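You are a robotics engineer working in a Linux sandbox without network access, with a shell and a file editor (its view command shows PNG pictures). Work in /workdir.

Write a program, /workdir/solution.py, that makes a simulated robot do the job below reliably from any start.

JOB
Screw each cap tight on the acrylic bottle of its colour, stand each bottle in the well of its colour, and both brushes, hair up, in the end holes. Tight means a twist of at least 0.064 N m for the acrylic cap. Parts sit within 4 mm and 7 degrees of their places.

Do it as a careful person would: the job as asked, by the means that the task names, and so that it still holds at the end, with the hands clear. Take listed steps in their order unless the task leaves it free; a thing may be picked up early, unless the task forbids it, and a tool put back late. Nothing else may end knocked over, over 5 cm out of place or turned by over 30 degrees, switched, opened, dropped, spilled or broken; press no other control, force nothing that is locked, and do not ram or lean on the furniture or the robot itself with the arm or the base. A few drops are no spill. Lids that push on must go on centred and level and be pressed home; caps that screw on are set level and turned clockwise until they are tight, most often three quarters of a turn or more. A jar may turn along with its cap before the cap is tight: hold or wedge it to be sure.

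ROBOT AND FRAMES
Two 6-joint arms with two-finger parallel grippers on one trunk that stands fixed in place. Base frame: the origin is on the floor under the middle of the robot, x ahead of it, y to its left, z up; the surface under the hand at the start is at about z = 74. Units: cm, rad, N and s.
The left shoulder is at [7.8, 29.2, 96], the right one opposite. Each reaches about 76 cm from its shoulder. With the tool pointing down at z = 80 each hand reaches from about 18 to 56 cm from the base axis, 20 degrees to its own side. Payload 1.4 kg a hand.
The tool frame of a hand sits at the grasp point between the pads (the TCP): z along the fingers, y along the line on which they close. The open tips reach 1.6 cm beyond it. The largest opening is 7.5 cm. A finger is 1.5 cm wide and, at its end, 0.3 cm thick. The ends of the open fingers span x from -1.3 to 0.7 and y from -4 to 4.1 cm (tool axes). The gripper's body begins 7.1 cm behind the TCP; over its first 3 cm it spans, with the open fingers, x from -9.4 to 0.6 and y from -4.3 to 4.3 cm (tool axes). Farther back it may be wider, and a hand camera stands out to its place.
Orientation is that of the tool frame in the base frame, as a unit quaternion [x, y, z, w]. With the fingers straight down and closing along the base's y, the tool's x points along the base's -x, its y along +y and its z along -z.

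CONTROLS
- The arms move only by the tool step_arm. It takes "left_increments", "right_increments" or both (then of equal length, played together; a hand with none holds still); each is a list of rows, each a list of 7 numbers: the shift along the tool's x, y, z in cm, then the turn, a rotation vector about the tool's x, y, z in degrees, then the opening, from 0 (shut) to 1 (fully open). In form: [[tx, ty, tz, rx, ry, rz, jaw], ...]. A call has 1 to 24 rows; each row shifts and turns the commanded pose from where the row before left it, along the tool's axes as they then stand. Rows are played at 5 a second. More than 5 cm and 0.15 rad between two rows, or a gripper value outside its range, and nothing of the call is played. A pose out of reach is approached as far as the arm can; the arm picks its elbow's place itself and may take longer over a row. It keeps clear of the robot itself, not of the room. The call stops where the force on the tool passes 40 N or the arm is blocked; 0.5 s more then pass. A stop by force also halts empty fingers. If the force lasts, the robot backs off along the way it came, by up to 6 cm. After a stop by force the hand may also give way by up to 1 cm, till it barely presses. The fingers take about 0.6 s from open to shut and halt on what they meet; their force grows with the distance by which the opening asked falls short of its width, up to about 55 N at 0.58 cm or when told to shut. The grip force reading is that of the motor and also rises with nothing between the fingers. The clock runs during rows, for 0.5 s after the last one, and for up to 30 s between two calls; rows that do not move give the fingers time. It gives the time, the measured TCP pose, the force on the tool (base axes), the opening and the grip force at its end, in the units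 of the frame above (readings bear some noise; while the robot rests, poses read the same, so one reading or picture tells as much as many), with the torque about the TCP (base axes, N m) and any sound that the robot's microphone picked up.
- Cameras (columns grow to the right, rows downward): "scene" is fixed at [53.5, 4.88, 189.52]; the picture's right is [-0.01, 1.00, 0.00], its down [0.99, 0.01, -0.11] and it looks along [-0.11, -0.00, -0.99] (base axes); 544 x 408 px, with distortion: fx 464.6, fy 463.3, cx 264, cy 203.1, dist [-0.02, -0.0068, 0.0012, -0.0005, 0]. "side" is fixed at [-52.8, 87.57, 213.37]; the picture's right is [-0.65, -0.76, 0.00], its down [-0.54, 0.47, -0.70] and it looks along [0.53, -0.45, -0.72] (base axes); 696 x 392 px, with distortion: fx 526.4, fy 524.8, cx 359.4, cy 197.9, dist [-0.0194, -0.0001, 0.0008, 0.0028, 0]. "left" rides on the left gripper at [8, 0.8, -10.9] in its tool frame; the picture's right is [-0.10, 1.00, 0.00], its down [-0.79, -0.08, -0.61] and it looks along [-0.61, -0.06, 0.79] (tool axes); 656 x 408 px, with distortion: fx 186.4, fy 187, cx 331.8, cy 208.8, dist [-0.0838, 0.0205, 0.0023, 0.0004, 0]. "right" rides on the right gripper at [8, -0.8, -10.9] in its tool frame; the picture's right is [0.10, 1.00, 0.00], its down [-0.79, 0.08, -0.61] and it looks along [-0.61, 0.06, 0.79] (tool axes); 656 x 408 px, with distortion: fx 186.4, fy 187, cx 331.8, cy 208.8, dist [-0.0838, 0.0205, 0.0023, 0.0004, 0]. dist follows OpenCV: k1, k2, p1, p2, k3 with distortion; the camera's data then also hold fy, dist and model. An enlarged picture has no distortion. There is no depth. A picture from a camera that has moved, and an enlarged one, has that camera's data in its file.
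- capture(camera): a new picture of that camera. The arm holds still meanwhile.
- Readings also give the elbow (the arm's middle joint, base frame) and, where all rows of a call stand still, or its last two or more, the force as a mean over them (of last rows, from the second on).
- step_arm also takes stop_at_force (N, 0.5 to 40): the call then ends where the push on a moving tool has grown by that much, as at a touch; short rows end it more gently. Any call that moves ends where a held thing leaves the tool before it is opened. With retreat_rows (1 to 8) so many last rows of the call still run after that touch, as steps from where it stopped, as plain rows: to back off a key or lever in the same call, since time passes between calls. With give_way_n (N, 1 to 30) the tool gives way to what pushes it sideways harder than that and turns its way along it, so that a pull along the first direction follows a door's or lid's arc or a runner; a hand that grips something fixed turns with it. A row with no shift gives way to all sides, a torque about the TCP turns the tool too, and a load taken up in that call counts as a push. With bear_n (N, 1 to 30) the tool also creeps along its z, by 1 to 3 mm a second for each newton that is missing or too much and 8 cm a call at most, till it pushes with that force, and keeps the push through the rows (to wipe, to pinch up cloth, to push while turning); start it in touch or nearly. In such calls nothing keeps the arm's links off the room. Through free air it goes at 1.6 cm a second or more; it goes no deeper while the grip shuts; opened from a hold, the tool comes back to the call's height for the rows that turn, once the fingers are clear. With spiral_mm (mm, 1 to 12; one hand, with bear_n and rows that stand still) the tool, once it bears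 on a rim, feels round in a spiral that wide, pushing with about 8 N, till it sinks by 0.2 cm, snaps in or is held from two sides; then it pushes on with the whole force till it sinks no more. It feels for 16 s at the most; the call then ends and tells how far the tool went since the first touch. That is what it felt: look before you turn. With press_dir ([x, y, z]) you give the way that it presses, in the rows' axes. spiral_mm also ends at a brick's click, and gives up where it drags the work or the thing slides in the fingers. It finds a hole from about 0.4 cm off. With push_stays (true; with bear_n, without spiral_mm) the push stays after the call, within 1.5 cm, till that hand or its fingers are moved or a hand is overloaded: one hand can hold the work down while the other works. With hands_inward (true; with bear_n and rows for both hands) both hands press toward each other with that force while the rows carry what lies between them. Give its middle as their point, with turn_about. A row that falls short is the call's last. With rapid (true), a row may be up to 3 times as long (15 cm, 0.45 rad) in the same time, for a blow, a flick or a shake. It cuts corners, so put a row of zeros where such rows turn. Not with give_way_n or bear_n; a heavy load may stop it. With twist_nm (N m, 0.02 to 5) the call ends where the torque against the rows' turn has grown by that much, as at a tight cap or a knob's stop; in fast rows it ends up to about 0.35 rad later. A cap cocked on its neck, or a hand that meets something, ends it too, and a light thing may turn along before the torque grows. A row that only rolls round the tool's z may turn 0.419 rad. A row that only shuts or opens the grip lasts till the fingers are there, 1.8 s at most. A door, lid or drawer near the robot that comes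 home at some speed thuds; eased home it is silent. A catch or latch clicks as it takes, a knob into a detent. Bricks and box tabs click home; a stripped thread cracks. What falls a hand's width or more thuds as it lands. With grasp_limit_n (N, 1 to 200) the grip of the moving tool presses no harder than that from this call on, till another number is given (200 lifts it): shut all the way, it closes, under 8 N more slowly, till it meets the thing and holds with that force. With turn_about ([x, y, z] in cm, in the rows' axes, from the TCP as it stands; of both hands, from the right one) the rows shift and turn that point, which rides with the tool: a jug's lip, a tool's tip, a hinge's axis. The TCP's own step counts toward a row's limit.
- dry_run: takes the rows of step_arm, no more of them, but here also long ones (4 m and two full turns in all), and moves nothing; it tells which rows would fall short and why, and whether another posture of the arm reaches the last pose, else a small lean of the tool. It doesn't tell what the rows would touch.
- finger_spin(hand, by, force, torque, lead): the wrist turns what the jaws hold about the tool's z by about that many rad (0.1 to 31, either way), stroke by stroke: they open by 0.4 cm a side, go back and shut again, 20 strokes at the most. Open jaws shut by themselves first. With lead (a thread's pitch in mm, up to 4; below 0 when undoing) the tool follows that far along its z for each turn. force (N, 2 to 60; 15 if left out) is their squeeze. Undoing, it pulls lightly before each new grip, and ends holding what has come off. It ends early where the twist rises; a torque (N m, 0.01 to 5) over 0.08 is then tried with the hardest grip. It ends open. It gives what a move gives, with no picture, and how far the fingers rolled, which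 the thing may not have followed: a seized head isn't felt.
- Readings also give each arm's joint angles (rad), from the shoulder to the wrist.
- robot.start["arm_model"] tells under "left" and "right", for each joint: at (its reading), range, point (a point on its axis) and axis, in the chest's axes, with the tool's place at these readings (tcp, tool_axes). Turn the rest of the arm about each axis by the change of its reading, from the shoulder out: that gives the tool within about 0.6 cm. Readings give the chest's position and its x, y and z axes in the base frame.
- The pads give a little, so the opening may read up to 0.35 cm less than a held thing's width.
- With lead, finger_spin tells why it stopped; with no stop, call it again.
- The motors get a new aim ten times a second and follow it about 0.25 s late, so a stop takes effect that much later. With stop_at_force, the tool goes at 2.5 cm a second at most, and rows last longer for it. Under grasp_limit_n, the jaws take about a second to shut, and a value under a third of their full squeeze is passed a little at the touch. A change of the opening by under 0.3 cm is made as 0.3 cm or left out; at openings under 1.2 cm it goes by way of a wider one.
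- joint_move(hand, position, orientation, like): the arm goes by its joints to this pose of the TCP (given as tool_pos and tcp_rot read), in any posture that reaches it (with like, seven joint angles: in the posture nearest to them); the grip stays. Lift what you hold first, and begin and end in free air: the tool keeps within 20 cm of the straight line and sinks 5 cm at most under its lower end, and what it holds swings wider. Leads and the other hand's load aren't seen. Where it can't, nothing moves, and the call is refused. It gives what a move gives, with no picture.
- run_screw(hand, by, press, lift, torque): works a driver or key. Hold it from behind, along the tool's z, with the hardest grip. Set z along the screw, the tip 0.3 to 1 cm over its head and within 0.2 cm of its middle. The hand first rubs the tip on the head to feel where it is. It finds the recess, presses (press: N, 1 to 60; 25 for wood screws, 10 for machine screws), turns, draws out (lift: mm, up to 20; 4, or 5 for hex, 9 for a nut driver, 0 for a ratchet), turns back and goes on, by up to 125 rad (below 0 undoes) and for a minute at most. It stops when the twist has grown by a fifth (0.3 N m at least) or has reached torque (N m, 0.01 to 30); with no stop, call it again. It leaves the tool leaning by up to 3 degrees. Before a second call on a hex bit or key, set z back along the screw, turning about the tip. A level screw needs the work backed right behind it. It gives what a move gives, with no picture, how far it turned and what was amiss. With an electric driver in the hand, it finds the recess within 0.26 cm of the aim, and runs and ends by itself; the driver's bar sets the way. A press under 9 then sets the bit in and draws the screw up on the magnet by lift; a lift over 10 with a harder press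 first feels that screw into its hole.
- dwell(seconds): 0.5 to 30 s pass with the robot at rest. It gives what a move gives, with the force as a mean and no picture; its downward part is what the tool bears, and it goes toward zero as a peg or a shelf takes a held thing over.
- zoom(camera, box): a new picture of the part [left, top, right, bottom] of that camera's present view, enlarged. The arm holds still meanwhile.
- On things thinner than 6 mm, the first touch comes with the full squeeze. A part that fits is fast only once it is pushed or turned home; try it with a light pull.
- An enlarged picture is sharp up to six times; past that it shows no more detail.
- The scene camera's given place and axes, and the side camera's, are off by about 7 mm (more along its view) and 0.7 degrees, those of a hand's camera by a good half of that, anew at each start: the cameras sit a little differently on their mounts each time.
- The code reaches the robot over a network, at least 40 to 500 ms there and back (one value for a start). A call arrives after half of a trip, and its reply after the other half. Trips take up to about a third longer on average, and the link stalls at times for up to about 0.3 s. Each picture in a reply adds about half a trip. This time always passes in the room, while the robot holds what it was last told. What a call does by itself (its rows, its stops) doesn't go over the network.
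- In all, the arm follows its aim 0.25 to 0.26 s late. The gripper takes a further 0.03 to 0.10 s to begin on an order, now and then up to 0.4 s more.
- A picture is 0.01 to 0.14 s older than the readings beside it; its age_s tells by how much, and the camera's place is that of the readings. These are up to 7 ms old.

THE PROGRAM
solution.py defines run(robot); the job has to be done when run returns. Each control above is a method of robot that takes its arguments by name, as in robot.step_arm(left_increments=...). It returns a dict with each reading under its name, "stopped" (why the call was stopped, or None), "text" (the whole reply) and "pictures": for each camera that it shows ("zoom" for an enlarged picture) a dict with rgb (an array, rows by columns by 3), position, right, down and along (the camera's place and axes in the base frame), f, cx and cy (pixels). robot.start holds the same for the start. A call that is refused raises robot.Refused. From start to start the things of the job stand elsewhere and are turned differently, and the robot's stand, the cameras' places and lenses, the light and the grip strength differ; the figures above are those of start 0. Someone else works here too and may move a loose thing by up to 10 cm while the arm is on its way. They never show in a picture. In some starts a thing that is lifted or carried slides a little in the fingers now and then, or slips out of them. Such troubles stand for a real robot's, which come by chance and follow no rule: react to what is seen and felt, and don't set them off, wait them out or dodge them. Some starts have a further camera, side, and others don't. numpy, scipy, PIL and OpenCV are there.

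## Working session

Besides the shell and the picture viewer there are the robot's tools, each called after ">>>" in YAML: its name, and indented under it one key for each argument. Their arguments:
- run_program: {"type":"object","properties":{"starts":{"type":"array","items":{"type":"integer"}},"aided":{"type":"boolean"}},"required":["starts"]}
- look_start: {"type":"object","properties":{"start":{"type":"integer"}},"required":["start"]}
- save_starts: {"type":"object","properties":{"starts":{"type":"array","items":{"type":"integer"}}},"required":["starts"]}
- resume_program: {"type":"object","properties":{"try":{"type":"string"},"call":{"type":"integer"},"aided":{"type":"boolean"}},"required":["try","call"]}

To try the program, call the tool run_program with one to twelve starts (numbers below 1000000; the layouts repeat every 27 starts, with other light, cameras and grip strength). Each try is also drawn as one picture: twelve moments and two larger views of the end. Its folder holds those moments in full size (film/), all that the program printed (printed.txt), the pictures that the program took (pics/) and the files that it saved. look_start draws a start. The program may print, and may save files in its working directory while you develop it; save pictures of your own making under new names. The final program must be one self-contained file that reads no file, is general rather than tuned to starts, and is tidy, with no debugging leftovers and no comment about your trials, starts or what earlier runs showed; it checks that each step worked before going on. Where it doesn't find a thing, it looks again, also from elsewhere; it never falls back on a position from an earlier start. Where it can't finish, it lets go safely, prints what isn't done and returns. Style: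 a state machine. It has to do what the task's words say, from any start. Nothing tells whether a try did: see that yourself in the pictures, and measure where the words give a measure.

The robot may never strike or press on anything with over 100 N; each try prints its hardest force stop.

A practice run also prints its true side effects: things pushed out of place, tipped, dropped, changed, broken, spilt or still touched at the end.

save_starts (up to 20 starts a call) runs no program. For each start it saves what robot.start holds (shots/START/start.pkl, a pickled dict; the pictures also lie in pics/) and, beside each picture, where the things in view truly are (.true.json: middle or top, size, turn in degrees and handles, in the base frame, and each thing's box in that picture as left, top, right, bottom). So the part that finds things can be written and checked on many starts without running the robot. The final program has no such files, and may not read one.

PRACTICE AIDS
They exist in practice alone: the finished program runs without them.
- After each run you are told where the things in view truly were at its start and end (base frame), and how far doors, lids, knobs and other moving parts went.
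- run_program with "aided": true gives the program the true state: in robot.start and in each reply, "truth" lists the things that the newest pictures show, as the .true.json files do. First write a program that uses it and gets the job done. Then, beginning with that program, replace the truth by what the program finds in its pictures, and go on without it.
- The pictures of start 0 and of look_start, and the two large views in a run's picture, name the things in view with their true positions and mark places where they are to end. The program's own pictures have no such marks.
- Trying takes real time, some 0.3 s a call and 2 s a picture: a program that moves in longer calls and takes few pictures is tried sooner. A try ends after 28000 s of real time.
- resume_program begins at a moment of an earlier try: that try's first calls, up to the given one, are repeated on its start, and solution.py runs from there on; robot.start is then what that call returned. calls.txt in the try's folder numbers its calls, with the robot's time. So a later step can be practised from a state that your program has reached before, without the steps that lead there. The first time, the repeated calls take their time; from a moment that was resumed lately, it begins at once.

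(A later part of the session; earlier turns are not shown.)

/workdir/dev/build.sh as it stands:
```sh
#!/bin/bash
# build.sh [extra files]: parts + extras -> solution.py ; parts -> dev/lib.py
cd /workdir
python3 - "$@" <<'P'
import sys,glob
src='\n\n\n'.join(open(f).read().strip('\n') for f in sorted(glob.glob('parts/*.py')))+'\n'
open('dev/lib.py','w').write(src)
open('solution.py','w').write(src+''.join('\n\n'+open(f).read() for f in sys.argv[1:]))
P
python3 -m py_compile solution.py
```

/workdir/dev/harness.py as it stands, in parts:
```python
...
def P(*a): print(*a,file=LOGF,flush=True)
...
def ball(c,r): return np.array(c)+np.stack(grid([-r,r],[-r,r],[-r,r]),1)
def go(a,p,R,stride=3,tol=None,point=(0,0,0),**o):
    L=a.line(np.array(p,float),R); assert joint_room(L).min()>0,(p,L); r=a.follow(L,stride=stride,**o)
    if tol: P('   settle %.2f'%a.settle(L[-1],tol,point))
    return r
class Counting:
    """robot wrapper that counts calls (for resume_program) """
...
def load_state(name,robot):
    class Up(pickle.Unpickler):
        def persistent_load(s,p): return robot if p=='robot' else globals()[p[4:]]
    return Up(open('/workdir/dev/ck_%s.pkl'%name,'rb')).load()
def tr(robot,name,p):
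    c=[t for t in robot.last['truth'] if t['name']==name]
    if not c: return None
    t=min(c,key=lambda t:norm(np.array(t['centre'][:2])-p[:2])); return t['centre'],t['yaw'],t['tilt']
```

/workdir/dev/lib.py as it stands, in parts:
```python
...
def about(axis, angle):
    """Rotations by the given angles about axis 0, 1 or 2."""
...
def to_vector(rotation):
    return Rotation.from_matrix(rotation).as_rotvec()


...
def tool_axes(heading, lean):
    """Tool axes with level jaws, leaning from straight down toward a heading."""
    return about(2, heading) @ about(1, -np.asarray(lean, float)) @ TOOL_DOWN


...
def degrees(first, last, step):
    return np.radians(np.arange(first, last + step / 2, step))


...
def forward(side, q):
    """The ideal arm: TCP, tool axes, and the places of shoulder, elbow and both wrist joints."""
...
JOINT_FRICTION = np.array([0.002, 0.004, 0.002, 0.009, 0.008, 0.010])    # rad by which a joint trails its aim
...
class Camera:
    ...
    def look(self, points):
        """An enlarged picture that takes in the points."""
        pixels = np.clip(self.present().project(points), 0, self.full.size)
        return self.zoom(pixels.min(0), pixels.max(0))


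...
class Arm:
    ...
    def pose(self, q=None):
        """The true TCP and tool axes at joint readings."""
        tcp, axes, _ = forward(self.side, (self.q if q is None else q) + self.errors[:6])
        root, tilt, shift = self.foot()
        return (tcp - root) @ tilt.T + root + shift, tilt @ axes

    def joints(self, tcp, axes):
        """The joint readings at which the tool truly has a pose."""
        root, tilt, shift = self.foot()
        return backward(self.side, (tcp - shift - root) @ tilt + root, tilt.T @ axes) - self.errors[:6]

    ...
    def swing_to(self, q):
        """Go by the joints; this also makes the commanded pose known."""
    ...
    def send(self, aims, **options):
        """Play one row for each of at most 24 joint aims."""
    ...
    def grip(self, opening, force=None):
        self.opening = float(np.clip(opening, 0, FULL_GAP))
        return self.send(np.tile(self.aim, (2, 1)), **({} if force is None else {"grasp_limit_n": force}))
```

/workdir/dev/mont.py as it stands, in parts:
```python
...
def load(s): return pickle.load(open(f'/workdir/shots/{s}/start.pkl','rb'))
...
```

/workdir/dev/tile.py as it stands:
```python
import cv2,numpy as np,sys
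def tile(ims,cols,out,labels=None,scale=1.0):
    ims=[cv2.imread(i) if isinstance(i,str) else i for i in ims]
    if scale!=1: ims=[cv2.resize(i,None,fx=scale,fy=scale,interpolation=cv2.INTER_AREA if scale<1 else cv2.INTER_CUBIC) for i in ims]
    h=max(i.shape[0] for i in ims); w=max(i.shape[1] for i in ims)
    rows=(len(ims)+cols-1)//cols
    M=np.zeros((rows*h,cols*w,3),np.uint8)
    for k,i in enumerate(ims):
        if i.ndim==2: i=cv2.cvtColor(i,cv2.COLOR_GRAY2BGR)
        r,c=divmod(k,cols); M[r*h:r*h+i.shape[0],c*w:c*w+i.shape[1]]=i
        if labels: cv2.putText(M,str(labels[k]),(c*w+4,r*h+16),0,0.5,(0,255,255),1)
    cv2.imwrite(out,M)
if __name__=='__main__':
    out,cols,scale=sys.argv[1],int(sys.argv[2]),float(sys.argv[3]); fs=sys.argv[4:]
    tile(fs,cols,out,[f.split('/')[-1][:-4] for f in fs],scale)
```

```bash
cd /workdir; cat runs/011_start6/log.txt | sed 's/None //g;s/, / /g' | cut -c1-200
cat > dev/t_k.py <<'E'
import sys,pickle; sys.path.insert(0,'dev')
from lib import *
np.set_printoptions(precision=2,suppress=True,linewidth=200)
D=pickle.load(open(sys.argv[1],'rb'))
def jac(q):
    t,a,_=forward(1,q+np.vstack([np.zeros(6),1e-5*np.eye(6)])); return np.vstack([(t[1:]-t[0]).T/1e-5/100,to_vector(a[1:]@a[0].T).T/1e-5])
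X=np.array([d[0]-d[1] for d in D]); T=np.array([jac(d[1]).T@np.r_[d[2],d[3]] for d in D])
for j in range(6):
    k,c=np.polyfit(X[:,j],-T[:,j],1); print(j,'K %.1f c %.3f'%(k,c),'res %.3f'%np.std(-T[:,j]-k*X[:,j]-c),'range',X[:,j].min()*1e3,X[:,j].max()*1e3)
for x,t,d in zip(X[:14],T,D): print(d[4],x*1e3,-t)
E
python3 dev/t_k.py runs/011_start6/D.pkl
```

```text
   settle 0.05
down 84.7 [26.95 -5.33 84.93] roll 88 [1.0 -0.5 4.1] [0.04 0.0 0.0] 2.73 cap [26.9 -5.3 84.0] -115.0 1 bot [26.9 -5.3 79.0] -63.0 1 REL -52.0
down 84.4 [26.93 -5.28 84.82] roll 88 [1.8 -2.7 8.3] [0.07 -0.01 0.0] 2.73 cap [26.9 -5.2 84.0] -115.0 0 bot [26.9 -5.2 79.0] -62.0 0 REL -53.0
down 84.1 [26.84 -5.32 84.76] roll 88 [-0.9 1.6 10.4] [0.06 0.02 0.08] 2.73 cap [26.9 -5.3 84.0] -115.0 1 bot [26.9 -5.3 79.0] -62.0 1 REL -53.0
turn 0 1 [26.88 -5.42 84.64] roll 58 [-2.3 5.0 7.5] [-0.03 -0.06 0.05] 2.73 cap [26.9 -5.3 83.9] -145.0 0 bot [26.9 -5.3 79.0] -63.0 0 REL -82.0
turn 0 2 [26.87 -5.45 84.62] roll 29 [-2.5 6.3 6.6] [-0.01 0.01 0.06] 2.73 cap [26.9 -5.2 83.9] -177.0 0 bot [26.9 -5.3 79.0] -64.0 0 REL -113.0
turn 0 3 [26.85 -5.48 84.59] roll 0 [1.4 -3.4 8.4] [0.02 0.0 0.07] 2.73 cap [26.9 -5.2 83.9] 152.0 0 bot [26.9 -5.2 79.0] -64.0 0 REL -144.0
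turn 0 4 [26.83 -5.38 84.49] roll -28 [1.6 -4.6 7.3] [0.03 0.1 0.07] 2.73 cap [26.9 -5.1 83.9] 121.0 1 bot [26.9 -5.2 79.0] -65.0 1 REL -174.0
turn 0 5 [26.99 -5.23 84.45] roll -58 [1.4 -5.1 8.0] [-0.05 0.03 0.08] 2.73 cap [27.0 -5.0 83.9] 89.0 1 bot [26.9 -5.1 79.0] -66.0 1 REL -205.0
turn 0 6 [27.07 -5.17 84.41] roll -88 [0.5 -3.6 8.6] [0.05 0.08 0.08] 2.73 cap [27.2 -5.1 83.8] 58.0 2 bot [27.0 -5.1 79.0] -67.0 2 REL -235.0
   settle 0.05
regrip [27.05 -5.4  84.83] roll 87 [0.8 -2.0 2.6] [0.03 -0.04 0.02] 2.69 cap [26.9 -5.4 83.8] 57.0 1 bot [26.8 -5.3 79.0] -68.0 1 REL -235.0
press [26.74 -5.36 84.63] roll 87 [2.6 -2.7 12.5] [0.08 -0.02 0.02] 2.69 cap [26.7 -5.4 83.8] 57.0 1 bot [26.7 -5.3 79.0] -68.0 1 REL -235.0
turn 1 1 [26.76 -5.41 84.59] roll 58 [-2.6 6.0 8.5] [-0.02 0.07 0.02] 2.69 cap [26.7 -5.3 83.8] 26.0 0 bot [26.8 -5.3 79.0] -68.0 0 REL -266.0
turn 1 2 [26.83 -5.42 84.59] roll 29 [-3.9 5.5 6.1] [0.05 -0.03 0.07] 2.69 cap [26.8 -5.2 83.8] -5.0 1 bot [26.8 -5.3 79.0] -69.0 0 REL -296.0
turn 1 3 [26.78 -5.44 84.54] roll 0 [0.1 0.4 9.8] [0.04 0.07 0.08] 2.69 cap [26.7 -5.2 83.7] -37.0 1 bot [26.7 -5.2 79.0] -70.0 1 REL -327.0
turn 1 4 [26.78 -5.41 84.55] roll -28 [3.2 -5.6 12.1] [0.01 0.15 0.08] 2.67 cap [26.8 -5.1 83.7] -69.0 1 bot [26.7 -5.2 79.0] -71.0 1 REL -358.0
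turn 1 5 [26.86 -5.21 84.52] roll -57 [0.6 -4.5 12.0] [0.04 0.12 0.04] 2.67 cap [26.9 -5.0 83.7] -101.0 2 bot [26.8 -5.1 79.0] -71.0 2 REL -390.0
turn 1 6 [27.15 -5.14 84.48] roll -88 [0.4 -4.5 11.1] [0.02 0.14 0.06] 2.67 cap [27.3 -5.0 83.7] -133.0 4 bot [27.0 -5.1 79.1] -73.0 4 REL -420.0
   settle 0.08
regrip [26.96 -5.3  84.86] roll 87 [2.4 -3.0 1.8] [0.02 -0.02 0.0] 2.69 cap [26.8 -5.3 83.7] -134.0 1 bot [26.8 -5.3 79.0] -74.0 1 REL -420.0
press [26.81 -5.26 84.66] roll 87 [1.0 -0.2 13.2] [0.06 -0.04 0.02] 2.69 cap [26.7 -5.3 83.7] -133.0 1 bot [26.7 -5.3 79.0] -73.0 1 REL -420.0
turn 2 1 [26.81 -5.37 84.6 ] roll 58 [-1.1 5.7 10.1] [-0.03 -0.07 0.05] 2.69 cap [26.7 -5.3 83.6] -164.0 0 bot [26.7 -5.3 79.0] -73.0 0 REL -451.0
turn 2 2 [26.79 -5.45 84.61] roll 29 [-1.8 2.9 9.2] [0.03 0.02 0.06] 2.69 cap [26.7 -5.2 83.6] 165.0 1 bot [26.7 -5.2 79.0] -74.0 1 REL -481.0
turn 2 3 [26.75 -5.48 84.58] roll 1 [-2.0 3.7 10.8] [0.03 0.02 0.08] 2.69 cap [26.7 -5.1 83.6] 134.0 1 bot [26.7 -5.2 79.0] -75.0 1 REL -511.0
turn 2 4 [26.75 -5.42 84.59] roll -28 [2.9 -5.8 11.4] [0.01 0.09 0.06] 2.69 cap [26.7 -5.1 83.6] 102.0 1 bot [26.7 -5.2 79.0] -75.0 1 REL -543.0
turn 2 5 [26.73 -5.33 84.55] roll -57 [1.2 -4.3 12.5] [0.03 0.16 0.06] 2.69 cap [26.8 -5.0 83.6] 71.0 1 bot [26.7 -5.1 79.0] -76.0 1 REL -573.0
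turn 2 6 [26.86 -5.16 84.5 ] roll -87 [-1.2 -4.3 13.8] [-0.01 0.18 0.05] 2.69 cap [27.1 -5.0 83.6] 40.0 3 bot [26.9 -5.1 79.1] -77.0 3 REL -603.0
   settle 0.04
regrip [27.   -5.4  84.64] roll 88 [0.4 -1.3 0.6] [0.06 0.0 -0.03] 2.71 cap [26.8 -5.5 83.5] 39.0 1 bot [26.8 -5.4 79.0] -77.0 1 REL -604.0
press [26.83 -5.29 84.4 ] roll 88 [2.2 -0.9 9.8] [0.03 -0.03 0.01] 2.71 cap [26.7 -5.4 83.5] 39.0 0 bot [26.7 -5.4 79.0] -77.0 0 REL -604.0
turn 3 1 [26.89 -5.46 84.38] roll 58 [-2.5 5.4 5.8] [-0.02 0.0 0.05] 2.71 cap [26.7 -5.4 83.5] 9.0 0 bot [26.7 -5.4 79.0] -77.0 0 REL -634.0
turn 3 2 [26.88 -5.53 84.35] roll 29 [-4.1 5.5 7.4] [0.04 0.02 0.06] 2.71 cap [26.7 -5.3 83.5] -23.0 1 bot [26.7 -5.3 79.0] -78.0 1 REL -665.0
turn 3 3 [26.81 -5.54 84.34] roll 1 [-3.9 5.8 8.3] [-0.03 0.02 0.08] 2.71 cap [26.7 -5.2 83.5] -54.0 1 bot [26.7 -5.3 79.0] -79.0 1 REL -695.0
turn 3 4 [26.79 -5.51 84.37] roll -28 [2.1 -6.3 9.6] [0.01 0.07 0.07] 2.71 cap [26.7 -5.1 83.4] -86.0 2 bot [26.7 -5.2 79.0] -80.0 2 REL -726.0
turn 3 5 [26.79 -5.22 84.32] roll -57 [-0.2 -4.0 10.7] [-0.02 0.11 0.13] 2.71 cap [26.9 -4.8 83.4] -117.0 3 bot [26.8 -5.0 79.1] -86.0 3 REL -751.0
turn 3 6 [26.79 -4.6  84.3 ] roll -87 [0.4 -3.5 10.2] [0.02 0.11 0.12] 2.71 cap [27.2 -4.3 83.4] -148.0 3 bot [26.9 -4.3 79.1] -117.0 3 REL -751.0
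   settle 0.03
regrip [27.01 -5.39 84.56] roll 88 [-1.6 2.3 0.5] [0.02 -0.06 0.06] 2.69 cap [27.1 -5.3 83.4] -150.0 1 bot [27.0 -5.2 79.0] -119.0 1 REL -751.0
press [26.84 -5.35 84.39] roll 88 [2.9 -2.0 11.6] [0.06 -0.08 -0.03] 2.69 cap [27.0 -5.2 83.4] -150.0 0 bot [27.0 -5.2 79.0] -118.0 0 REL -752.0
turn 4 1 [26.87 -5.71 84.39] roll 59 [-3.1 3.5 8.0] [0.08 0.02 0.08] 2.69 cap [27.0 -5.6 83.4] -180.0 1 bot [27.0 -5.6 79.0] -146.0 1 REL -754.0
turn 4 2 [26.59 -5.37 84.4 ] roll 29 [-2.9 6.1 7.5] [-0.1 -0.08 0.07] 2.69 cap [26.7 -5.2 83.4] 148.0 0 bot [26.7 -5.2 79.0] -178.0 0 REL -754.0
turn 4 3 [26.66 -5.28 84.4 ] roll 1 [0.7 -1.0 9.6] [-0.02 0.03 0.12] 2.69 cap [26.8 -5.1 83.4] 117.0 0 bot [26.8 -5.1 79.0] 154.0 0 REL -757.0
turn 4 4 [26.64 -4.9  84.41] roll -27 [1.9 -2.6 9.0] [-0.13 0.07 0.11] 2.69 cap [26.8 -4.7 83.4] 86.0 0 bot [26.8 -4.7 79.0] 124.0 0 REL -758.0
turn 4 5 [26.98 -4.77 84.37] roll -57 [1.6 -4.0 12.2] [-0.1 0.14 0.13] 2.69 cap [27.2 -4.5 83.4] 54.0 0 bot [27.2 -4.5 79.0] 93.0 0 REL -759.0
turn 4 6 [27.27 -4.89 84.4 ] roll -87 [2.2 -2.4 9.8] [-0.04 0.18 0.11] 2.69 cap [27.6 -4.7 83.4] 22.0 1 bot [27.6 -4.7 79.0] 61.0 0 REL -759.0
   settle 0.05
regrip [26.97 -5.44 84.43] roll 88 [1.0 -0.3 2.6] [0.04 -0.05 0.03] 2.67 cap [27.0 -5.4 83.4] 22.0 0 bot [27.0 -5.3 79.0] 61.0 0 REL -759.0
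press [26.86 -5.42 84.3 ] roll 88 [-1.3 3.1 9.1] [0.02 -0.03 -0.04] 2.67 cap [27.0 -5.4 83.4] 22.0 0 bot [27.0 -5.4 79.0] 61.0 0 REL -759.0
up [27.   -5.23 90.29] roll 88 [-1.0 0.4 -2.3] [-0.07 -0.02 0.04] 4.45 cap [27.0 -5.3 83.4] 22.0 0 bot [27.0 -5.3 79.0] 61.0 0 REL -759.0
0 K 80.1 c -0.124 res 0.405 range -1.7572341639877642 5.251856670617894
1 K 144.8 c 1.857 res 1.439 range -2.9410695955527366 19.562074136916905
2 K 161.2 c 0.880 res 1.497 range -5.704195042042892 18.547238474209138
3 K -17.9 c -0.470 res 1.027 range -44.71291196892358 -2.483014636490144
4 K 12.2 c -0.031 res 0.146 range -32.798789421192524 16.431307664821926
5 K -2.8 c -0.039 res 0.096 range -46.089451615108246 5.321284121182934
down 84.7 [-0.52  7.   -1.57 -4.73 -1.41 -0.64] [ 0.25  1.68  1.26  0.2   0.06 -0.04]
down 84.4 [ 2.41 11.54 -2.13 -8.78  4.92  0.37] [ 0.07  3.55  2.97  0.72  0.32 -0.14]
down 84.1 [  1.63  14.29   2.4  -17.4    8.7   -0.42] [ 0.1   3.79  1.79 -0.52  0.38  0.  ]
turn 0 1 [  5.25   8.1    6.22 -19.16  16.43 -24.14] [ 0.29  2.38  0.01 -1.42  0.06  0.18]
turn 0 2 [  3.71  10.89   2.36 -12.53  11.86 -25.25] [ 0.52  1.85 -0.62 -1.84 -0.09  0.14]
turn 0 3 [  1.36   8.07   7.97 -14.59   6.65 -27.33] [-0.16  3.72  2.76  0.49  0.06 -0.09]
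turn 0 4 [ -0.79   8.73   3.88 -10.98  -1.57 -32.48] [-0.35  3.37  2.87  0.8   0.01  0.01]
turn 0 5 [  3.27   3.29  12.46 -20.55   0.87 -22.78] [-0.52  3.79  3.38  1.08 -0.12  0.09]
turn 0 6 [  1.16   5.43   7.48 -14.64  -7.74 -30.73] [-0.52  3.72  3.08  0.74 -0.2   0.07]
regrip [ 2.16 -0.25  3.34 -4.58  3.98  0.2 ] [-0.12  1.25  1.29  0.5   0.15 -0.11]
press [  0.83   9.02  10.31 -25.78  13.02   5.08] [ 0.38  5.24  4.08  0.8   0.39 -0.18]
turn 1 1 [  2.41  13.05   0.99 -17.78  14.77 -24.98] [ 0.36  2.57 -0.18 -1.76  0.14  0.25]
turn 1 2 [  4.45  17.71  -5.7   -7.19  16.29 -18.2 ] [-0.14  1.61 -0.79 -1.87  0.1   0.07]
turn 1 3 [  2.05  12.14   3.64 -14.05  11.12 -23.93] [ 0.2   3.78  1.83 -0.56 -0.02 -0.06]
```

```bash
cd /workdir
ls runs/011_start6/pics | grep png | tr '\n' ' '; python3 dev/tile.py view/a.png 2 1 runs/010_start6/pics/075_zoom.png runs/010_start6/pics/061_zoom.png runs/010_start6/pics/169_zoom.png runs/010_start6/pics/000_left.png
```

```text
094_zoom.png 098_zoom.png 100_zoom.png 102_zoom.png 105_zoom.png 107_zoom.png 109_zoom.png 112_zoom.png 114_zoom.png 116_zoom.png 129_zoom.png 132_zoom.png 134_zoom.png 136_zoom.png 139_zoom.png 141_zoom.png 143_zoom.png 145_zoom.png 164_zoom.png 166_zoom.png 168_zoom.png 170_zoom.png 173_zoom.png 175_zoom.png 177_zoom.png 179_zoom.png 188_zoom.png 190_zoom.png 192_zoom.png 194_zoom.png 196_zoom.png 199_zoom.png 201_zoom.png 203_zoom.png 214_zoom.png 216_zoom.png 219_zoom.png 221_zoom.png 223_zoom.png 225_zoom.png 227_zoom.png 230_zoom.png 239_zoom.png 241_zoom.png 244_zoom.png [ WARN:0@0.006] global loadsave.cpp:275 findDecoder imread_('runs/010_start6/pics/075_zoom.png'): can't open/read file: check file path/integrity
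[ WARN:0@0.006] global loadsave.cpp:275 findDecoder imread_('runs/010_start6/pics/061_zoom.png'): can't open/read file: check file path/integrity
[ WARN:0@0.006] global loadsave.cpp:275 findDecoder imread_('runs/010_start6/pics/169_zoom.png'): can't open/read file: check file path/integrity
Traceback (most recent call last):
  File "/workdir/dev/tile.py", line 15, in <module>
    tile(fs,cols,out,[f.split('/')[-1][:-4] for f in fs],scale)
    ~~~~^^^^^^^^^^^^^^^^^^^^^^^^^^^^^^^^^^^^^^^^^^^^^^^^^^^^^^^
  File "/workdir/dev/tile.py", line 5, in tile
    h=max(i.shape[0] for i in ims); w=max(i.shape[1] for i in ims)
  File "/workdir/dev/tile.py", line 5, in <genexpr>
    h=max(i.shape[0] for i in ims); w=max(i.shape[1] for i in ims)
          ^^^^^^^
AttributeError: 'NoneType' object has no attribute 'shape'
```

View /workdir/view/a.png

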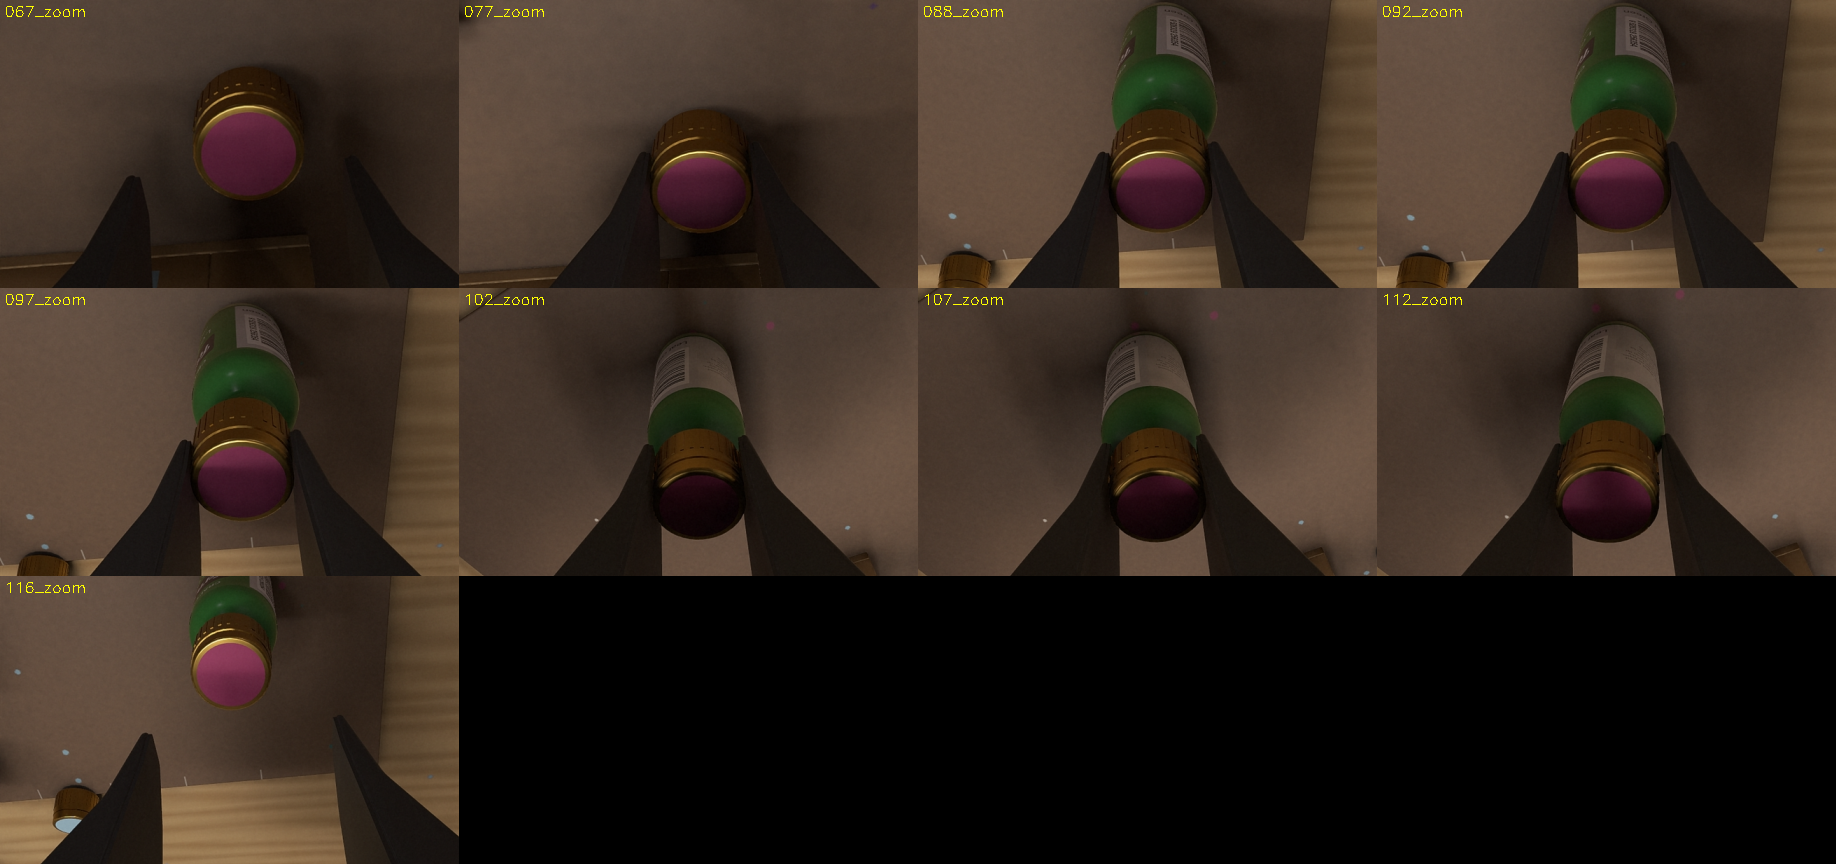

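View /workdir/view/mont0.png

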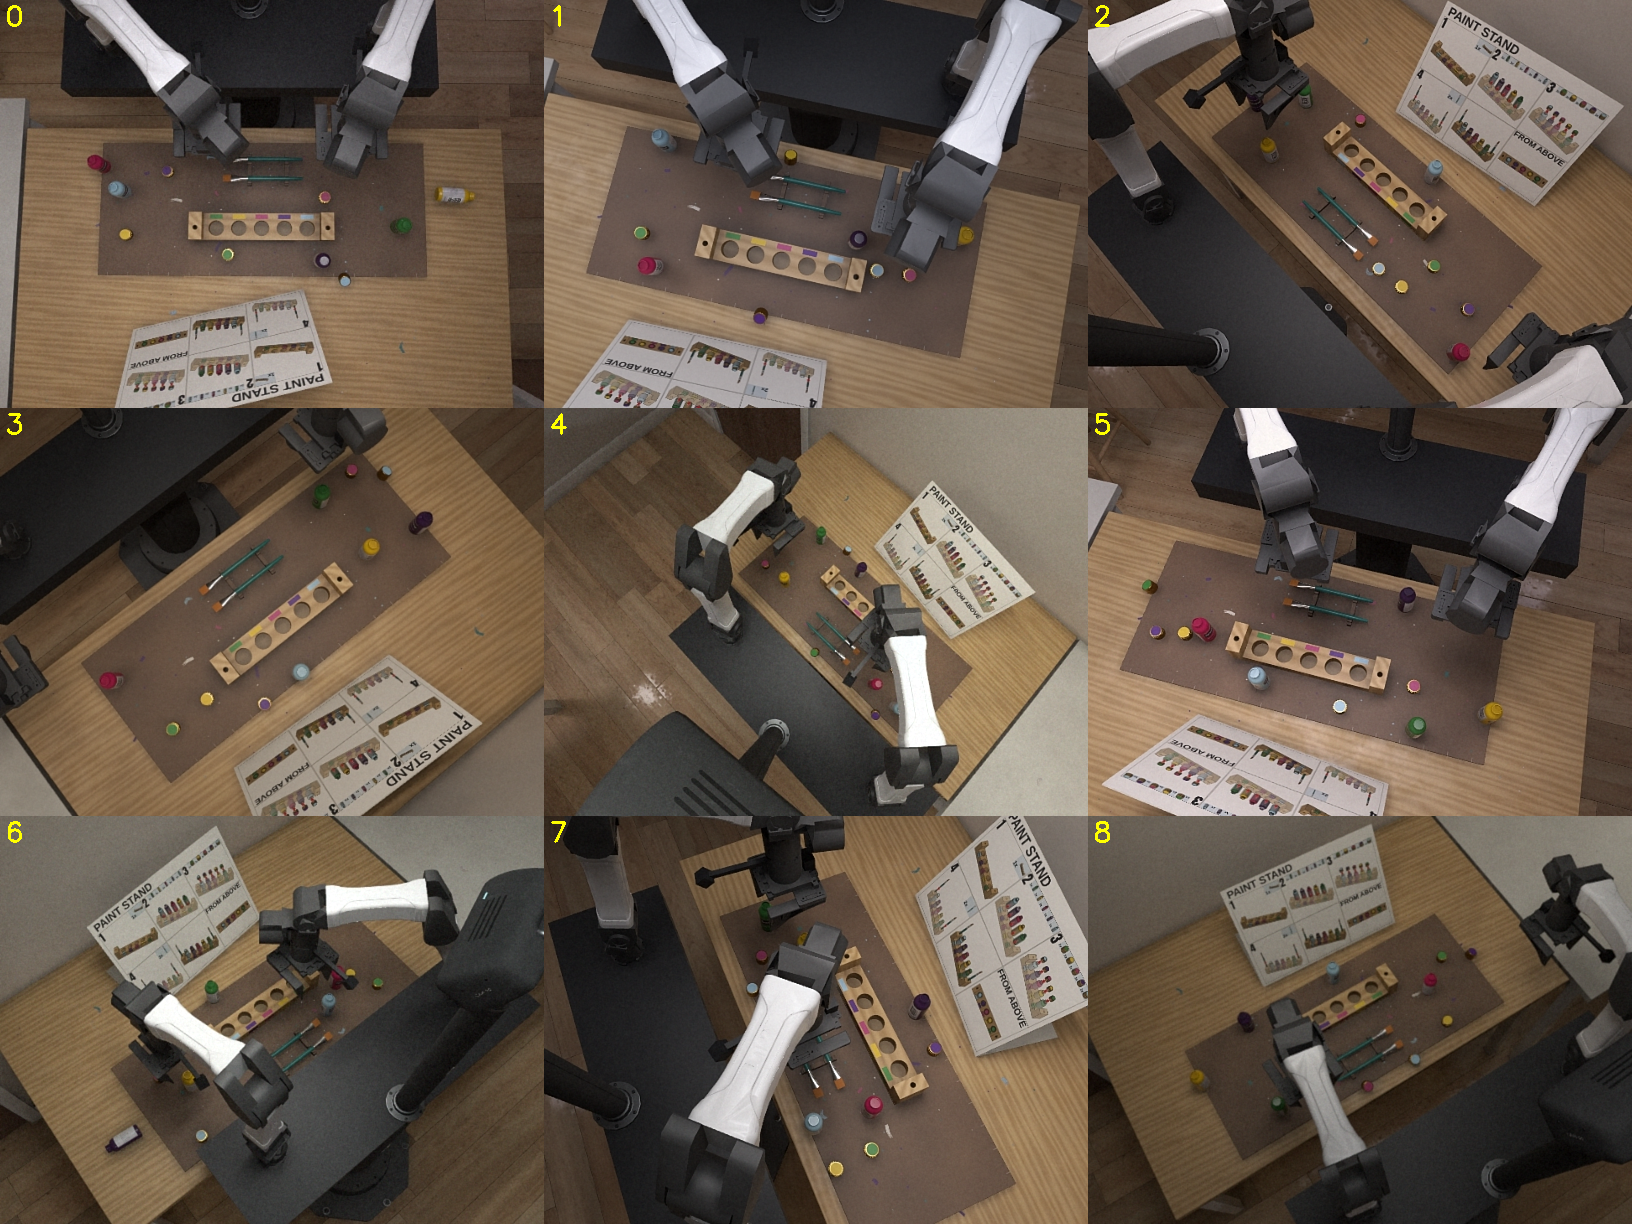

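```bash
cd /workdir; cat > dev/exp7.py <<'E'
C=1/np.array([450,450,450,35,35,35.])
def jac(side,q):
    t,a,_=forward(side,q+np.vstack([np.zeros(6),1e-5*np.eye(6)])); return (t[1:]-t[0]).T/1e-5/100
def run(robot):
    robot=Counting(robot,75)
    arms,stand=load_state('s6above',robot)
    a=arms['left']; b=arms['right']; h='left'
    bot=np.array([27,-5.4,74.6]); D=[]; last=[None]
    def state(tag,r=None,q=None):
        a.camera.look(ball(a.pose()[0]+[0,0,-3],4.5))
        c,bo=tr(robot,'acrylic cap',a.pose()[0]),tr(robot,'acrylic bottle',a.pose()[0])
        rel=(c[1]-bo[1]); 
        if last[0] is not None: rel=last[0]+(rel-last[0]+240)%360-240
        last[0]=rel
        P(tag,a.pose()[0],'roll %.0f'%np.degrees(a.q[5]),r['left_ft_force'],r['left_moment'],r['left_finger_gap'],(r['stopped'] or '')[:70],r.get('sound'),'cap',*c,'bot',*bo,'REL',rel, np.round((a.q-q)*1e3) if q is not None else '')
    hd=np.arctan2(bot[1]-30,bot[0]-6); R=tool_axes(hd+1.7,0)
    def push(z,r0,r1,F,n,**o):
        q=a.joints(np.array([*bot[:2],z]),tool_axes(hd+np.linspace(r0,r1,n+1),0))
        aims=np.array([x+C*(jac(1,x).T@[0,0,-F]) for x in q])
        aims[1:]+=JOINT_FRICTION*np.clip(np.diff(q,axis=0)/.005,-1,1)
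        return a.send(aims[1:],**o),q[-1]
    go(a,[*bot[:2],85.0],R,stride=.5,tol=.05)
    z=84.9; a.grip(0,35)
    for F in (5,10,15,20):
        r,q=push(z,1.7,1.7,F,2); state('down %.1f'%F,r,q)
    done=False
    for stroke in range(5):
        for k in range(3):
            z-=.05
            r,q=push(z,1.7-k*1.1,1.7-(k+1)*1.1,20,9,twist_nm=.09); state('turn %d %d'%(stroke,k),r,q)
            if r['stopped']: done=True; break
        a.swing_to(a.q) if done else None
        a.grip(3.8); R=tool_axes(hd+1.7,0)
        go(a,[*bot[:2],z+.1],tool_axes(hd,0)); go(a,[*bot[:2],z+.1],R,tol=.06); r=a.grip(0,35); state('regrip',r)
        z=a.pose()[0][2]
        r,q=push(z,1.7,1.7,20,2); state('press',r,q)
        if done: break
    for F,t in ((20,.09),(20,.13),(28,.13),(28,.17),(28,.25)):
        r,q=push(z,1.7,.7,F,12,twist_nm=t); state('F %d twist %.2f'%(F,t),r,q)
        a.swing_to(a.q); a.grip(3.8); go(a,[*bot[:2],z],R,tol=.06); r=a.grip(0,35); state('regrip',r); r,q=push(z,1.7,1.7,F,2)
    a.grip(4.5); r=go(a,[*bot[:2],90],R); state('up',r)
E
dev/build.sh dev/harness.py dev/exp7.py
```

```text
(no output)
```

>>> resume_program:
  try: "010_start6"
  call: 75
  aided: true

```text
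start 6: the program ran to its end; ended at 375 s after 151 calls; force stops 0; side effects: none; picture: runs/012_start6/film.png
truly, at the start (base frame, cm): acrylic bottle middle [27.0, -5.4, 79.0], turned -63.0 degrees; acrylic bottle middle [31.7, 55.2, 75.7], turned 175.0 degrees; acrylic bottle middle [31.5, -12.6, 79.0], turned -87.0 degrees; acrylic bottle middle [32.6, 34.3, 79.0], turned 108.0 degrees; acrylic bottle middle [48.9, 15.6, 79.0], turned 77.0 degrees; shader brush middle [21.0, 8.3, 76.3], turned -1.0 degrees; shader brush middle [25.8, 8.3, 76.3], turned -1.0 degrees; acrylic cap middle [20.6, 40.0, 75.6], turned -118.0 degrees; acrylic cap middle [17.3, -7.5, 75.6], turned -109.0 degrees; acrylic cap middle [39.4, 39.6, 75.6], turned -145.0 degrees; acrylic cap middle [31.0, -17.3, 75.6], turned 104.0 degrees; acrylic cap middle [24.3, -21.1, 75.6], turned -56.0 degrees; paint stand middle [37.6, 8.0, 77.9], turned -90.0 degrees; painting board middle [33.0, 8.0, 75.1], turned -90.0 degrees; paint stand leaflet middle [67.9, 11.7, 87.3], turned -82.0 degrees
truly, at the end (base frame, cm): acrylic bottle middle [26.6, -6.3, 79.0], turned -160.0 degrees; acrylic bottle middle [31.7, 55.2, 75.7], turned 175.0 degrees; acrylic bottle middle [31.5, -12.6, 79.0], turned -87.0 degrees; acrylic bottle middle [32.6, 34.3, 79.0], turned 108.0 degrees; acrylic bottle middle [48.9, 15.6, 79.0], turned 77.0 degrees; shader brush middle [21.0, 8.3, 76.3], turned -1.0 degrees; shader brush middle [25.8, 8.3, 76.3], turned -1.0 degrees; acrylic cap middle [26.6, -6.3, 83.4], turned 147.0 degrees; acrylic cap middle [17.3, -7.5, 75.6], turned -109.0 degrees; acrylic cap middle [39.4, 39.6, 75.6], turned -145.0 degrees; acrylic cap middle [31.0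, -17.3, 75.6], turned 104.0 degrees; acrylic cap middle [24.3, -21.1, 75.6], turned -56.0 degrees; painting board middle [33.0, 8.0, 75.1], turned -90.0 degrees; paint stand middle [37.6, 8.0, 77.9], turned -90.0 degrees; paint stand leaflet middle [67.9, 11.7, 87.3], turned -82.0 degrees
```

```bash
cd /workdir; cat runs/012_start6/log.txt | sed 's/None //g;s/, / /g;s/  */ /g' | cut -c1-270
```

```text
 settle 0.07
down 5.0 [27.04 -5.39 84.91] roll 88 [-4.5 6.4 1.9] [-0.05 -0.02 0.01] 2.69 cap [27.0 -5.4 84.0] -115.0 1 bot [27.0 -5.3 79.0] -62.0 1 REL -53.0 [-0. -1. 0. -0. 1. 2.]
down 10.0 [27.05 -5.35 84.86] roll 88 [0.9 -1.6 6.7] [0.02 -0.03 0.01] 2.69 cap [27.0 -5.4 84.0] -115.0 1 bot [27.0 -5.3 79.0] -62.0 1 REL -53.0 [-1. 0. 1. 0. 2. 4.]
down 15.0 [27.08 -5.31 84.81] roll 88 [-3.9 4.2 9.6] [-0.11 -0.11 0.02] 2.69 cap [27.0 -5.4 84.0] -115.0 1 bot [27.0 -5.3 79.0] -62.0 1 REL -53.0 [-3. 5. -5. 6. -0. 2.]
down 20.0 [26.95 -5.31 84.73] roll 88 [-0.1 0.8 12.8] [-0.01 -0.07 0.01] 2.69 cap [27.0 -5.3 84.0] -115.0 0 bot [27.0 -5.3 79.0] -62.0 0 REL -53.0 [-2. 1. 6. -4. -4. 0.]
turn 0 0 [26.84 -5.41 84.68] roll 29 [-1.1 3.4 12.9] [-0.03 0.03 0.04] 2.69 cap [26.9 -5.2 83.9] -178.0 1 bot [26.9 -5.3 79.0] -63.0 1 REL -115.0 [-1. -2. 11. -7. -6. 20.]
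turn 0 1 [26.81 -5.47 84.66] roll -29 [1.4 -4.7 14.5] [0.09 0.19 0.08] 2.69 cap [26.9 -5.2 83.9] 119.0 1 bot [26.9 -5.3 79.0] -64.0 1 REL -177.0 [ 2. 3. 0. -2. -3. 19.]
turn 0 2 [26.84 -5.38 84.6 ] roll -88 [0.3 -3.6 14.2] [-0.02 0.08 0.04] 2.69 cap [27.0 -5.3 83.8] 56.0 1 bot [27.0 -5.3 79.0] -64.0 1 REL -240.0 [ 2. 3. 1. -3. -2. 18.]
 settle 0.06
regrip [26.99 -5.34 84.88] roll 88 [0.1 -1.2 0.6] [0.0 0.03 0.01] 2.65 cap [27.0 -5.3 83.8] 56.0 0 bot [26.9 -5.3 79.0] -64.0 0 REL -240.0 
press [26.94 -5.23 84.68] roll 88 [2.3 -2.4 13.2] [0.04 -0.15 0.02] 2.65 cap [27.0 -5.3 83.8] 55.0 0 bot [26.9 -5.3 79.0] -64.0 0 REL -241.0 [-0. 2. 4. 1. 2. 4.]
turn 1 0 [26.86 -5.47 84.62] roll 29 [-1.3 4.3 12.4] [-0.11 0.0 0.07] 2.65 cap [26.9 -5.3 83.8] -8.0 0 bot [26.9 -5.3 79.0] -65.0 0 REL -303.0 [ 2. 5. 1. -1. -0. 20.]
turn 1 1 [26.81 -5.52 84.6 ] roll -28 [1.9 -6.3 13.2] [0.05 0.08 0.09] 2.65 cap [26.9 -5.2 83.7] -71.0 0 bot [26.9 -5.2 79.0] -65.0 0 REL -366.0 [ 2. 1. 4. -9. -2. 23.]
turn 1 2 [26.79 -5.39 84.55] roll -88 [-0.3 -3.5 11.1] [-0.07 0.06 0.04] 2.65 cap [27.0 -5.3 83.6] -134.0 0 bot [26.9 -5.2 79.0] -66.0 0 REL -428.0 [ 3. 4. 0. -2. -4. 24.]
 settle 0.06
regrip [26.86 -5.41 84.82] roll 88 [-0.3 1.2 -0.1] [-0.01 0.06 -0.01] 2.67 cap [27.0 -5.3 83.7] -134.0 0 bot [27.0 -5.3 79.0] -65.0 0 REL -429.0 
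press [26.97 -5.24 84.56] roll 88 [-2.6 3.0 11.2] [0.07 -0.07 0.09] 2.67 cap [27.0 -5.3 83.6] -134.0 0 bot [27.0 -5.3 79.0] -65.0 0 REL -429.0 [-0. 3. 5. -1. 4. 5.]
turn 2 0 [26.89 -5.39 84.54] roll 29 [-0.5 0.3 13.1] [-0.03 -0.05 0.09] 2.67 cap [27.0 -5.2 83.6] 163.0 0 bot [26.9 -5.2 79.0] -66.0 0 REL -491.0 [-2. 4. 4. -2. -4. 21.]
turn 2 1 [26.81 -5.49 84.49] roll -29 [1.9 -4.4 13.4] [-0.02 0.08 0.05] 2.67 cap [27.0 -5.2 83.5] 100.0 0 bot [27.0 -5.2 79.0] -66.0 0 REL -554.0 [ 2. 9. -7. 3. -3. 20.]
turn 2 2 [26.88 -5.35 84.41] roll -88 [-0.3 -2.9 14.3] [0.0 0.0 0.04] 2.67 cap [27.0 -5.2 83.5] 37.0 0 bot [27.0 -5.2 79.0] -67.0 0 REL -616.0 [ 1. 5. 3. -6. -2. 23.]
 settle 0.06
regrip [27.2 -5.48 84.84] roll 87 [-3.1 1.7 0.0] [-0.02 -0.02 0.04] 2.71 cap [27.2 -5.4 83.5] 37.0 2 bot [27.1 -5.3 79.0] -67.0 2 REL -616.0 
press [27. -5.28 84.58] roll 88 [-3.1 4.0 11.2] [-0.05 -0.08 -0.03] 2.69 cap [27.0 -5.3 83.5] 37.0 0 bot [27.0 -5.3 79.0] -67.0 0 REL -616.0 [ -1. -0. 12. -12. 1. -3.]
turn 3 0 [26.88 -5.43 84.52] roll 29 [-2.0 3.8 11.8] [-0.15 -0.08 0.08] 2.69 cap [27.0 -5.3 83.4] -25.0 0 bot [27.0 -5.3 79.0] -67.0 0 REL -678.0 [-1. 7. 0. 0. -6. 20.]
turn 3 1 [26.83 -5.42 84.51] roll -29 [1.9 -5.2 12.5] [0.03 0.11 0.09] 2.69 cap [27.0 -5.2 83.4] -88.0 0 bot [27.0 -5.2 79.0] -68.0 0 REL -740.0 [ 1. 2. 5. -7. -3. 18.]
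turn 3 2 [26.96 -4.99 84.5 ] roll -88 [1.7 -2.8 12.0] [-0.08 0.11 0.06] 2.69 cap [27.1 -4.8 83.4] -151.0 1 bot [27.1 -4.8 79.0] -109.0 1 REL -762.0 [-2. 4. 3. 6. 4. 22.]
 settle 0.07
regrip [26.92 -5.2 84.63] roll 88 [-2.8 3.8 0.3] [0.0 0.05 0.01] 2.67 cap [27.2 -4.9 83.4] -152.0 1 bot [27.2 -4.8 79.1] -110.0 1 REL -762.0 
press [26.96 -5.07 84.39] roll 88 [1.8 -2.2 15.3] [0.01 -0.17 0.03] 2.67 cap [27.3 -4.8 83.4] -152.0 1 bot [27.2 -4.8 79.0] -110.0 1 REL -762.0 [-2. 3. 4. 5. 6. -1.]
turn 4 0 [27. -5.51 84.38] roll 28 [-1.4 2.2 12.1] [-0.09 -0.18 0.14] 2.69 cap [27.4 -5.5 83.4] 146.0 0 bot [27.4 -5.5 79.0] -172.0 0 REL -762.0 [ -0. 11. -11. 5. -2. 12.]
turn 4 1 [26.76 -5.22 84.39] roll -28 [2.0 -4.3 15.7] [-0.1 0.11 0.14] 2.69 cap [27.0 -5.3 83.4] 83.0 0 bot [27.0 -5.3 79.0] 129.0 0 REL -766.0 [ 3. -3. 12. -5. 8. 30.]
turn 4 2 [27.06 -5.29 84.36] roll -88 [0.4 -3.4 14.9] [-0.08 0.19 0.13] 2.69 cap [27.1 -5.3 83.4] 20.0 0 bot [27.1 -5.3 79.0] 66.0 0 REL -766.0 [ 1. -1. 8. -12. 9. 27.]
 settle 0.03
regrip [26.99 -5.45 84.58] roll 88 [2.4 -4.0 -1.1] [0.08 0.0 -0.03] 2.67 cap [27.1 -5.3 83.4] 20.0 0 bot [27.1 -5.3 79.0] 66.0 0 REL -766.0 
press [26.93 -5.32 84.33] roll 88 [1.7 -1.3 12.6] [0.0 -0.06 0.03] 2.67 cap [27.1 -5.3 83.4] 20.0 0 bot [27.1 -5.3 79.0] 66.0 0 REL -766.0 [ 2. 3. 5. -3. 5. 3.]
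F 20 twist 0.09 [26.7 -5.35 84.3 ] roll 34 [-2.8 3.8 11.5] [-0.02 -0.09 0.13] 2.67 cap [26.8 -5.2 83.4] -37.0 1 bot [26.8 -5.3 79.0] 10.0 0 REL -767.0 [ -0. 3. 9. -3. -10. 18.]
 settle 0.05
regrip [26.92 -5.27 84.58] roll 88 [-0.4 -0.6 -0.3] [-0.02 -0.05 0.03] 2.65 cap [26.8 -5.3 83.4] -36.0 0 bot [26.8 -5.3 79.0] 10.0 0 REL -766.0 
F 20 twist 0.13 [27.03 -5.54 84.33] roll 34 [-1.1 4.5 12.6] [-0.13 -0.1 0.16] 2.65 cap [26.9 -5.3 83.4] -93.0 0 bot [26.9 -5.3 79.0] -47.0 0 REL -766.0 [-1. 9. -5. -2. -0. 21.]
 settle 0.06
regrip [27.03 -5.39 84.64] roll 88 [-5.1 6.4 -0.2] [-0.01 -0.02 0.06] 2.67 cap [27.0 -5.4 83.4] -94.0 1 bot [27.0 -5.4 79.0] -47.0 1 REL -767.0 
F 28 twist 0.13 [26.94 -5.42 84.56] roll 77 [3.2 -3.9 5.5] [-0.07 -0.13 -0.07] 2.67 stopped in row 3 (left hand): the torque grew by the amount asked; the cap [27.0 -5.4 83.4] -104.0 0 bot [27.0 -5.4 79.0] -52.0 0 REL -772.0 [ -42. -113. 198. -80. -7. 764.]
 settle 0.06
regrip [27.07 -5.45 84.54] roll 88 [4.6 -5.8 -0.3] [0.02 0.04 0.02] 2.67 cap [27.0 -5.4 83.4] -104.0 1 bot [27.0 -5.4 79.0] -51.0 0 REL -773.0 
F 28 twist 0.17 [26.5 -5.52 84.19] roll 34 [-2.6 2.1 15.3] [-0.05 -0.05 0.15] 2.67 cap [26.4 -5.3 83.4] -160.0 0 bot [26.4 -5.4 79.0] -108.0 0 REL -772.0 [ 3. 11. 1. 3. -16. 26.]
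 settle 0.07
regrip [26.99 -5.32 84.63] roll 88 [3.6 -5.8 -0.2] [0.01 -0.05 -0.01] 2.67 cap [26.5 -5.6 83.4] -160.0 2 bot [26.4 -5.5 79.0] -108.0 2 REL -772.0 
F 28 twist 0.25 [26.83 -6.26 84.31] roll 35 [0.5 0.9 18.1] [-0.05 0.05 0.18] 2.65 cap [26.4 -6.1 83.4] 145.0 2 bot [26.5 -6.2 79.0] -162.0 2 REL -773.0 [ 1. 11. -7. -19. -29. 32.]
 settle 0.03
regrip [27.08 -5.44 84.61] roll 88 [3.8 -3.8 2.8] [0.09 -0.03 0.0] 2.52 cap [26.4 -6.0 83.4] 146.0 2 bot [26.5 -6.1 79.0] -161.0 2 REL -773.0 
up [26.98 -5.28 89.88] roll 88 [0.2 0.8 -2.9] [-0.03 -0.07 -0.03] 4.51 cap [26.6 -6.3 83.4] 147.0 0 bot [26.6 -6.3 79.0] -160.0 0 REL -773.0 
```

```bash
cd /workdir; cat > dev/exp8.py <<'E'
C=1/np.array([300,300,300,23,23,23.])
def jac(side,q):
    t,a,_=forward(side,q+np.vstack([np.zeros(6),1e-5*np.eye(6)])); return (t[1:]-t[0]).T/1e-5/100
def run(robot):
    robot=Counting(robot,75)
    arms,stand=load_state('s6above',robot)
    a=arms['left']; b=arms['right']; h='left'
    bot=np.array([27,-5.4,74.6]); D=[]; last=[None]
    def state(tag,r=None,q=None,n=0):
        ms=[robot.dwell(seconds=.5)['left_moment'][2] for k in range(n)]
        a.camera.look(ball(a.pose()[0]+[0,0,-3],4.5))
        c,bo=tr(robot,'acrylic cap',a.pose()[0]),tr(robot,'acrylic bottle',a.pose()[0])
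        rel=(c[1]-bo[1]); 
        if last[0] is not None: rel=last[0]+(rel-last[0]+240)%360-240
        last[0]=rel
        P(tag,a.pose()[0],'roll %.0f'%np.degrees(a.q[5]),r['left_ft_force'][2],r['left_moment'][2],ms,(r['stopped'] or '')[:70],r.get('sound'),'cap',*c,'bot',*bo,'REL',rel, np.round((a.q-q)*1e3) if q is not None else '')
        return np.array(bo[0])
    hd=np.arctan2(bot[1]-30,bot[0]-6); R=tool_axes(hd+1.7,0)
    def push(z,r0,r1,F,n,off=(0,0),tilt=0,**o):
        q=a.joints(np.array([*(bot[:2]+off),z]),about(0,tilt)@tool_axes(hd+np.linspace(r0,r1,n+1),0))
        aims=np.array([x+C*(jac(1,x).T@[0,0,-F]) for x in q])
        aims[1:]+=JOINT_FRICTION*np.clip(np.diff(q,axis=0)/.005,-1,1)
        return a.send(aims[1:],**o),q[-1]
    for off,tilt in ((.35,0),(.25,0),(.18,0),(.12,0),(0,.1)):
        R1=about(0,tilt)@R
        go(a,[bot[0]+off,bot[1],85.9],R1,stride=.5,tol=.04); go(a,[bot[0]+off,bot[1],85.0],R1,stride=.3)
        r,q=push(84.9,1.7,1.7,6,2,(off,0),tilt); bot[:2]=state('off %.2f tilt %.2f'%(off,tilt),r,q)[:2]
        r=go(a,[bot[0],bot[1],86.2],R,stride=.5); bot[:2]=state('  lifted',r)[:2]
    go(a,[*bot[:2],85.0],R,stride=.5,tol=.05)
    z=84.9; a.grip(0,35)
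    done=False
    for stroke in range(5):
        r,q=push(z,1.7,1.7,26,3); state('press',r,q)
        for k in range(4):
            z-=.04
            r,q=push(z,1.7-k*.83,1.7-(k+1)*.83,26,7); state('turn %d %d'%(stroke,k),r,q,n=4 if stroke>2 else 0)
        push(z,-1.62,-1.62,0,2)
        a.grip(3.8); R=tool_axes(hd+1.7,0); bot[:2]=state('open',r)[:2]
        go(a,[*bot[:2],z+.1],tool_axes(hd,0)); go(a,[*bot[:2],z+.1],R,tol=.06); r=a.grip(0,35); state('regrip',r)
        z=a.pose()[0][2]
    a.grip(4.5); r=go(a,[*bot[:2],90],R); state('up',r)
E
dev/build.sh dev/harness.py dev/exp8.py
```

```text
(no output)
```

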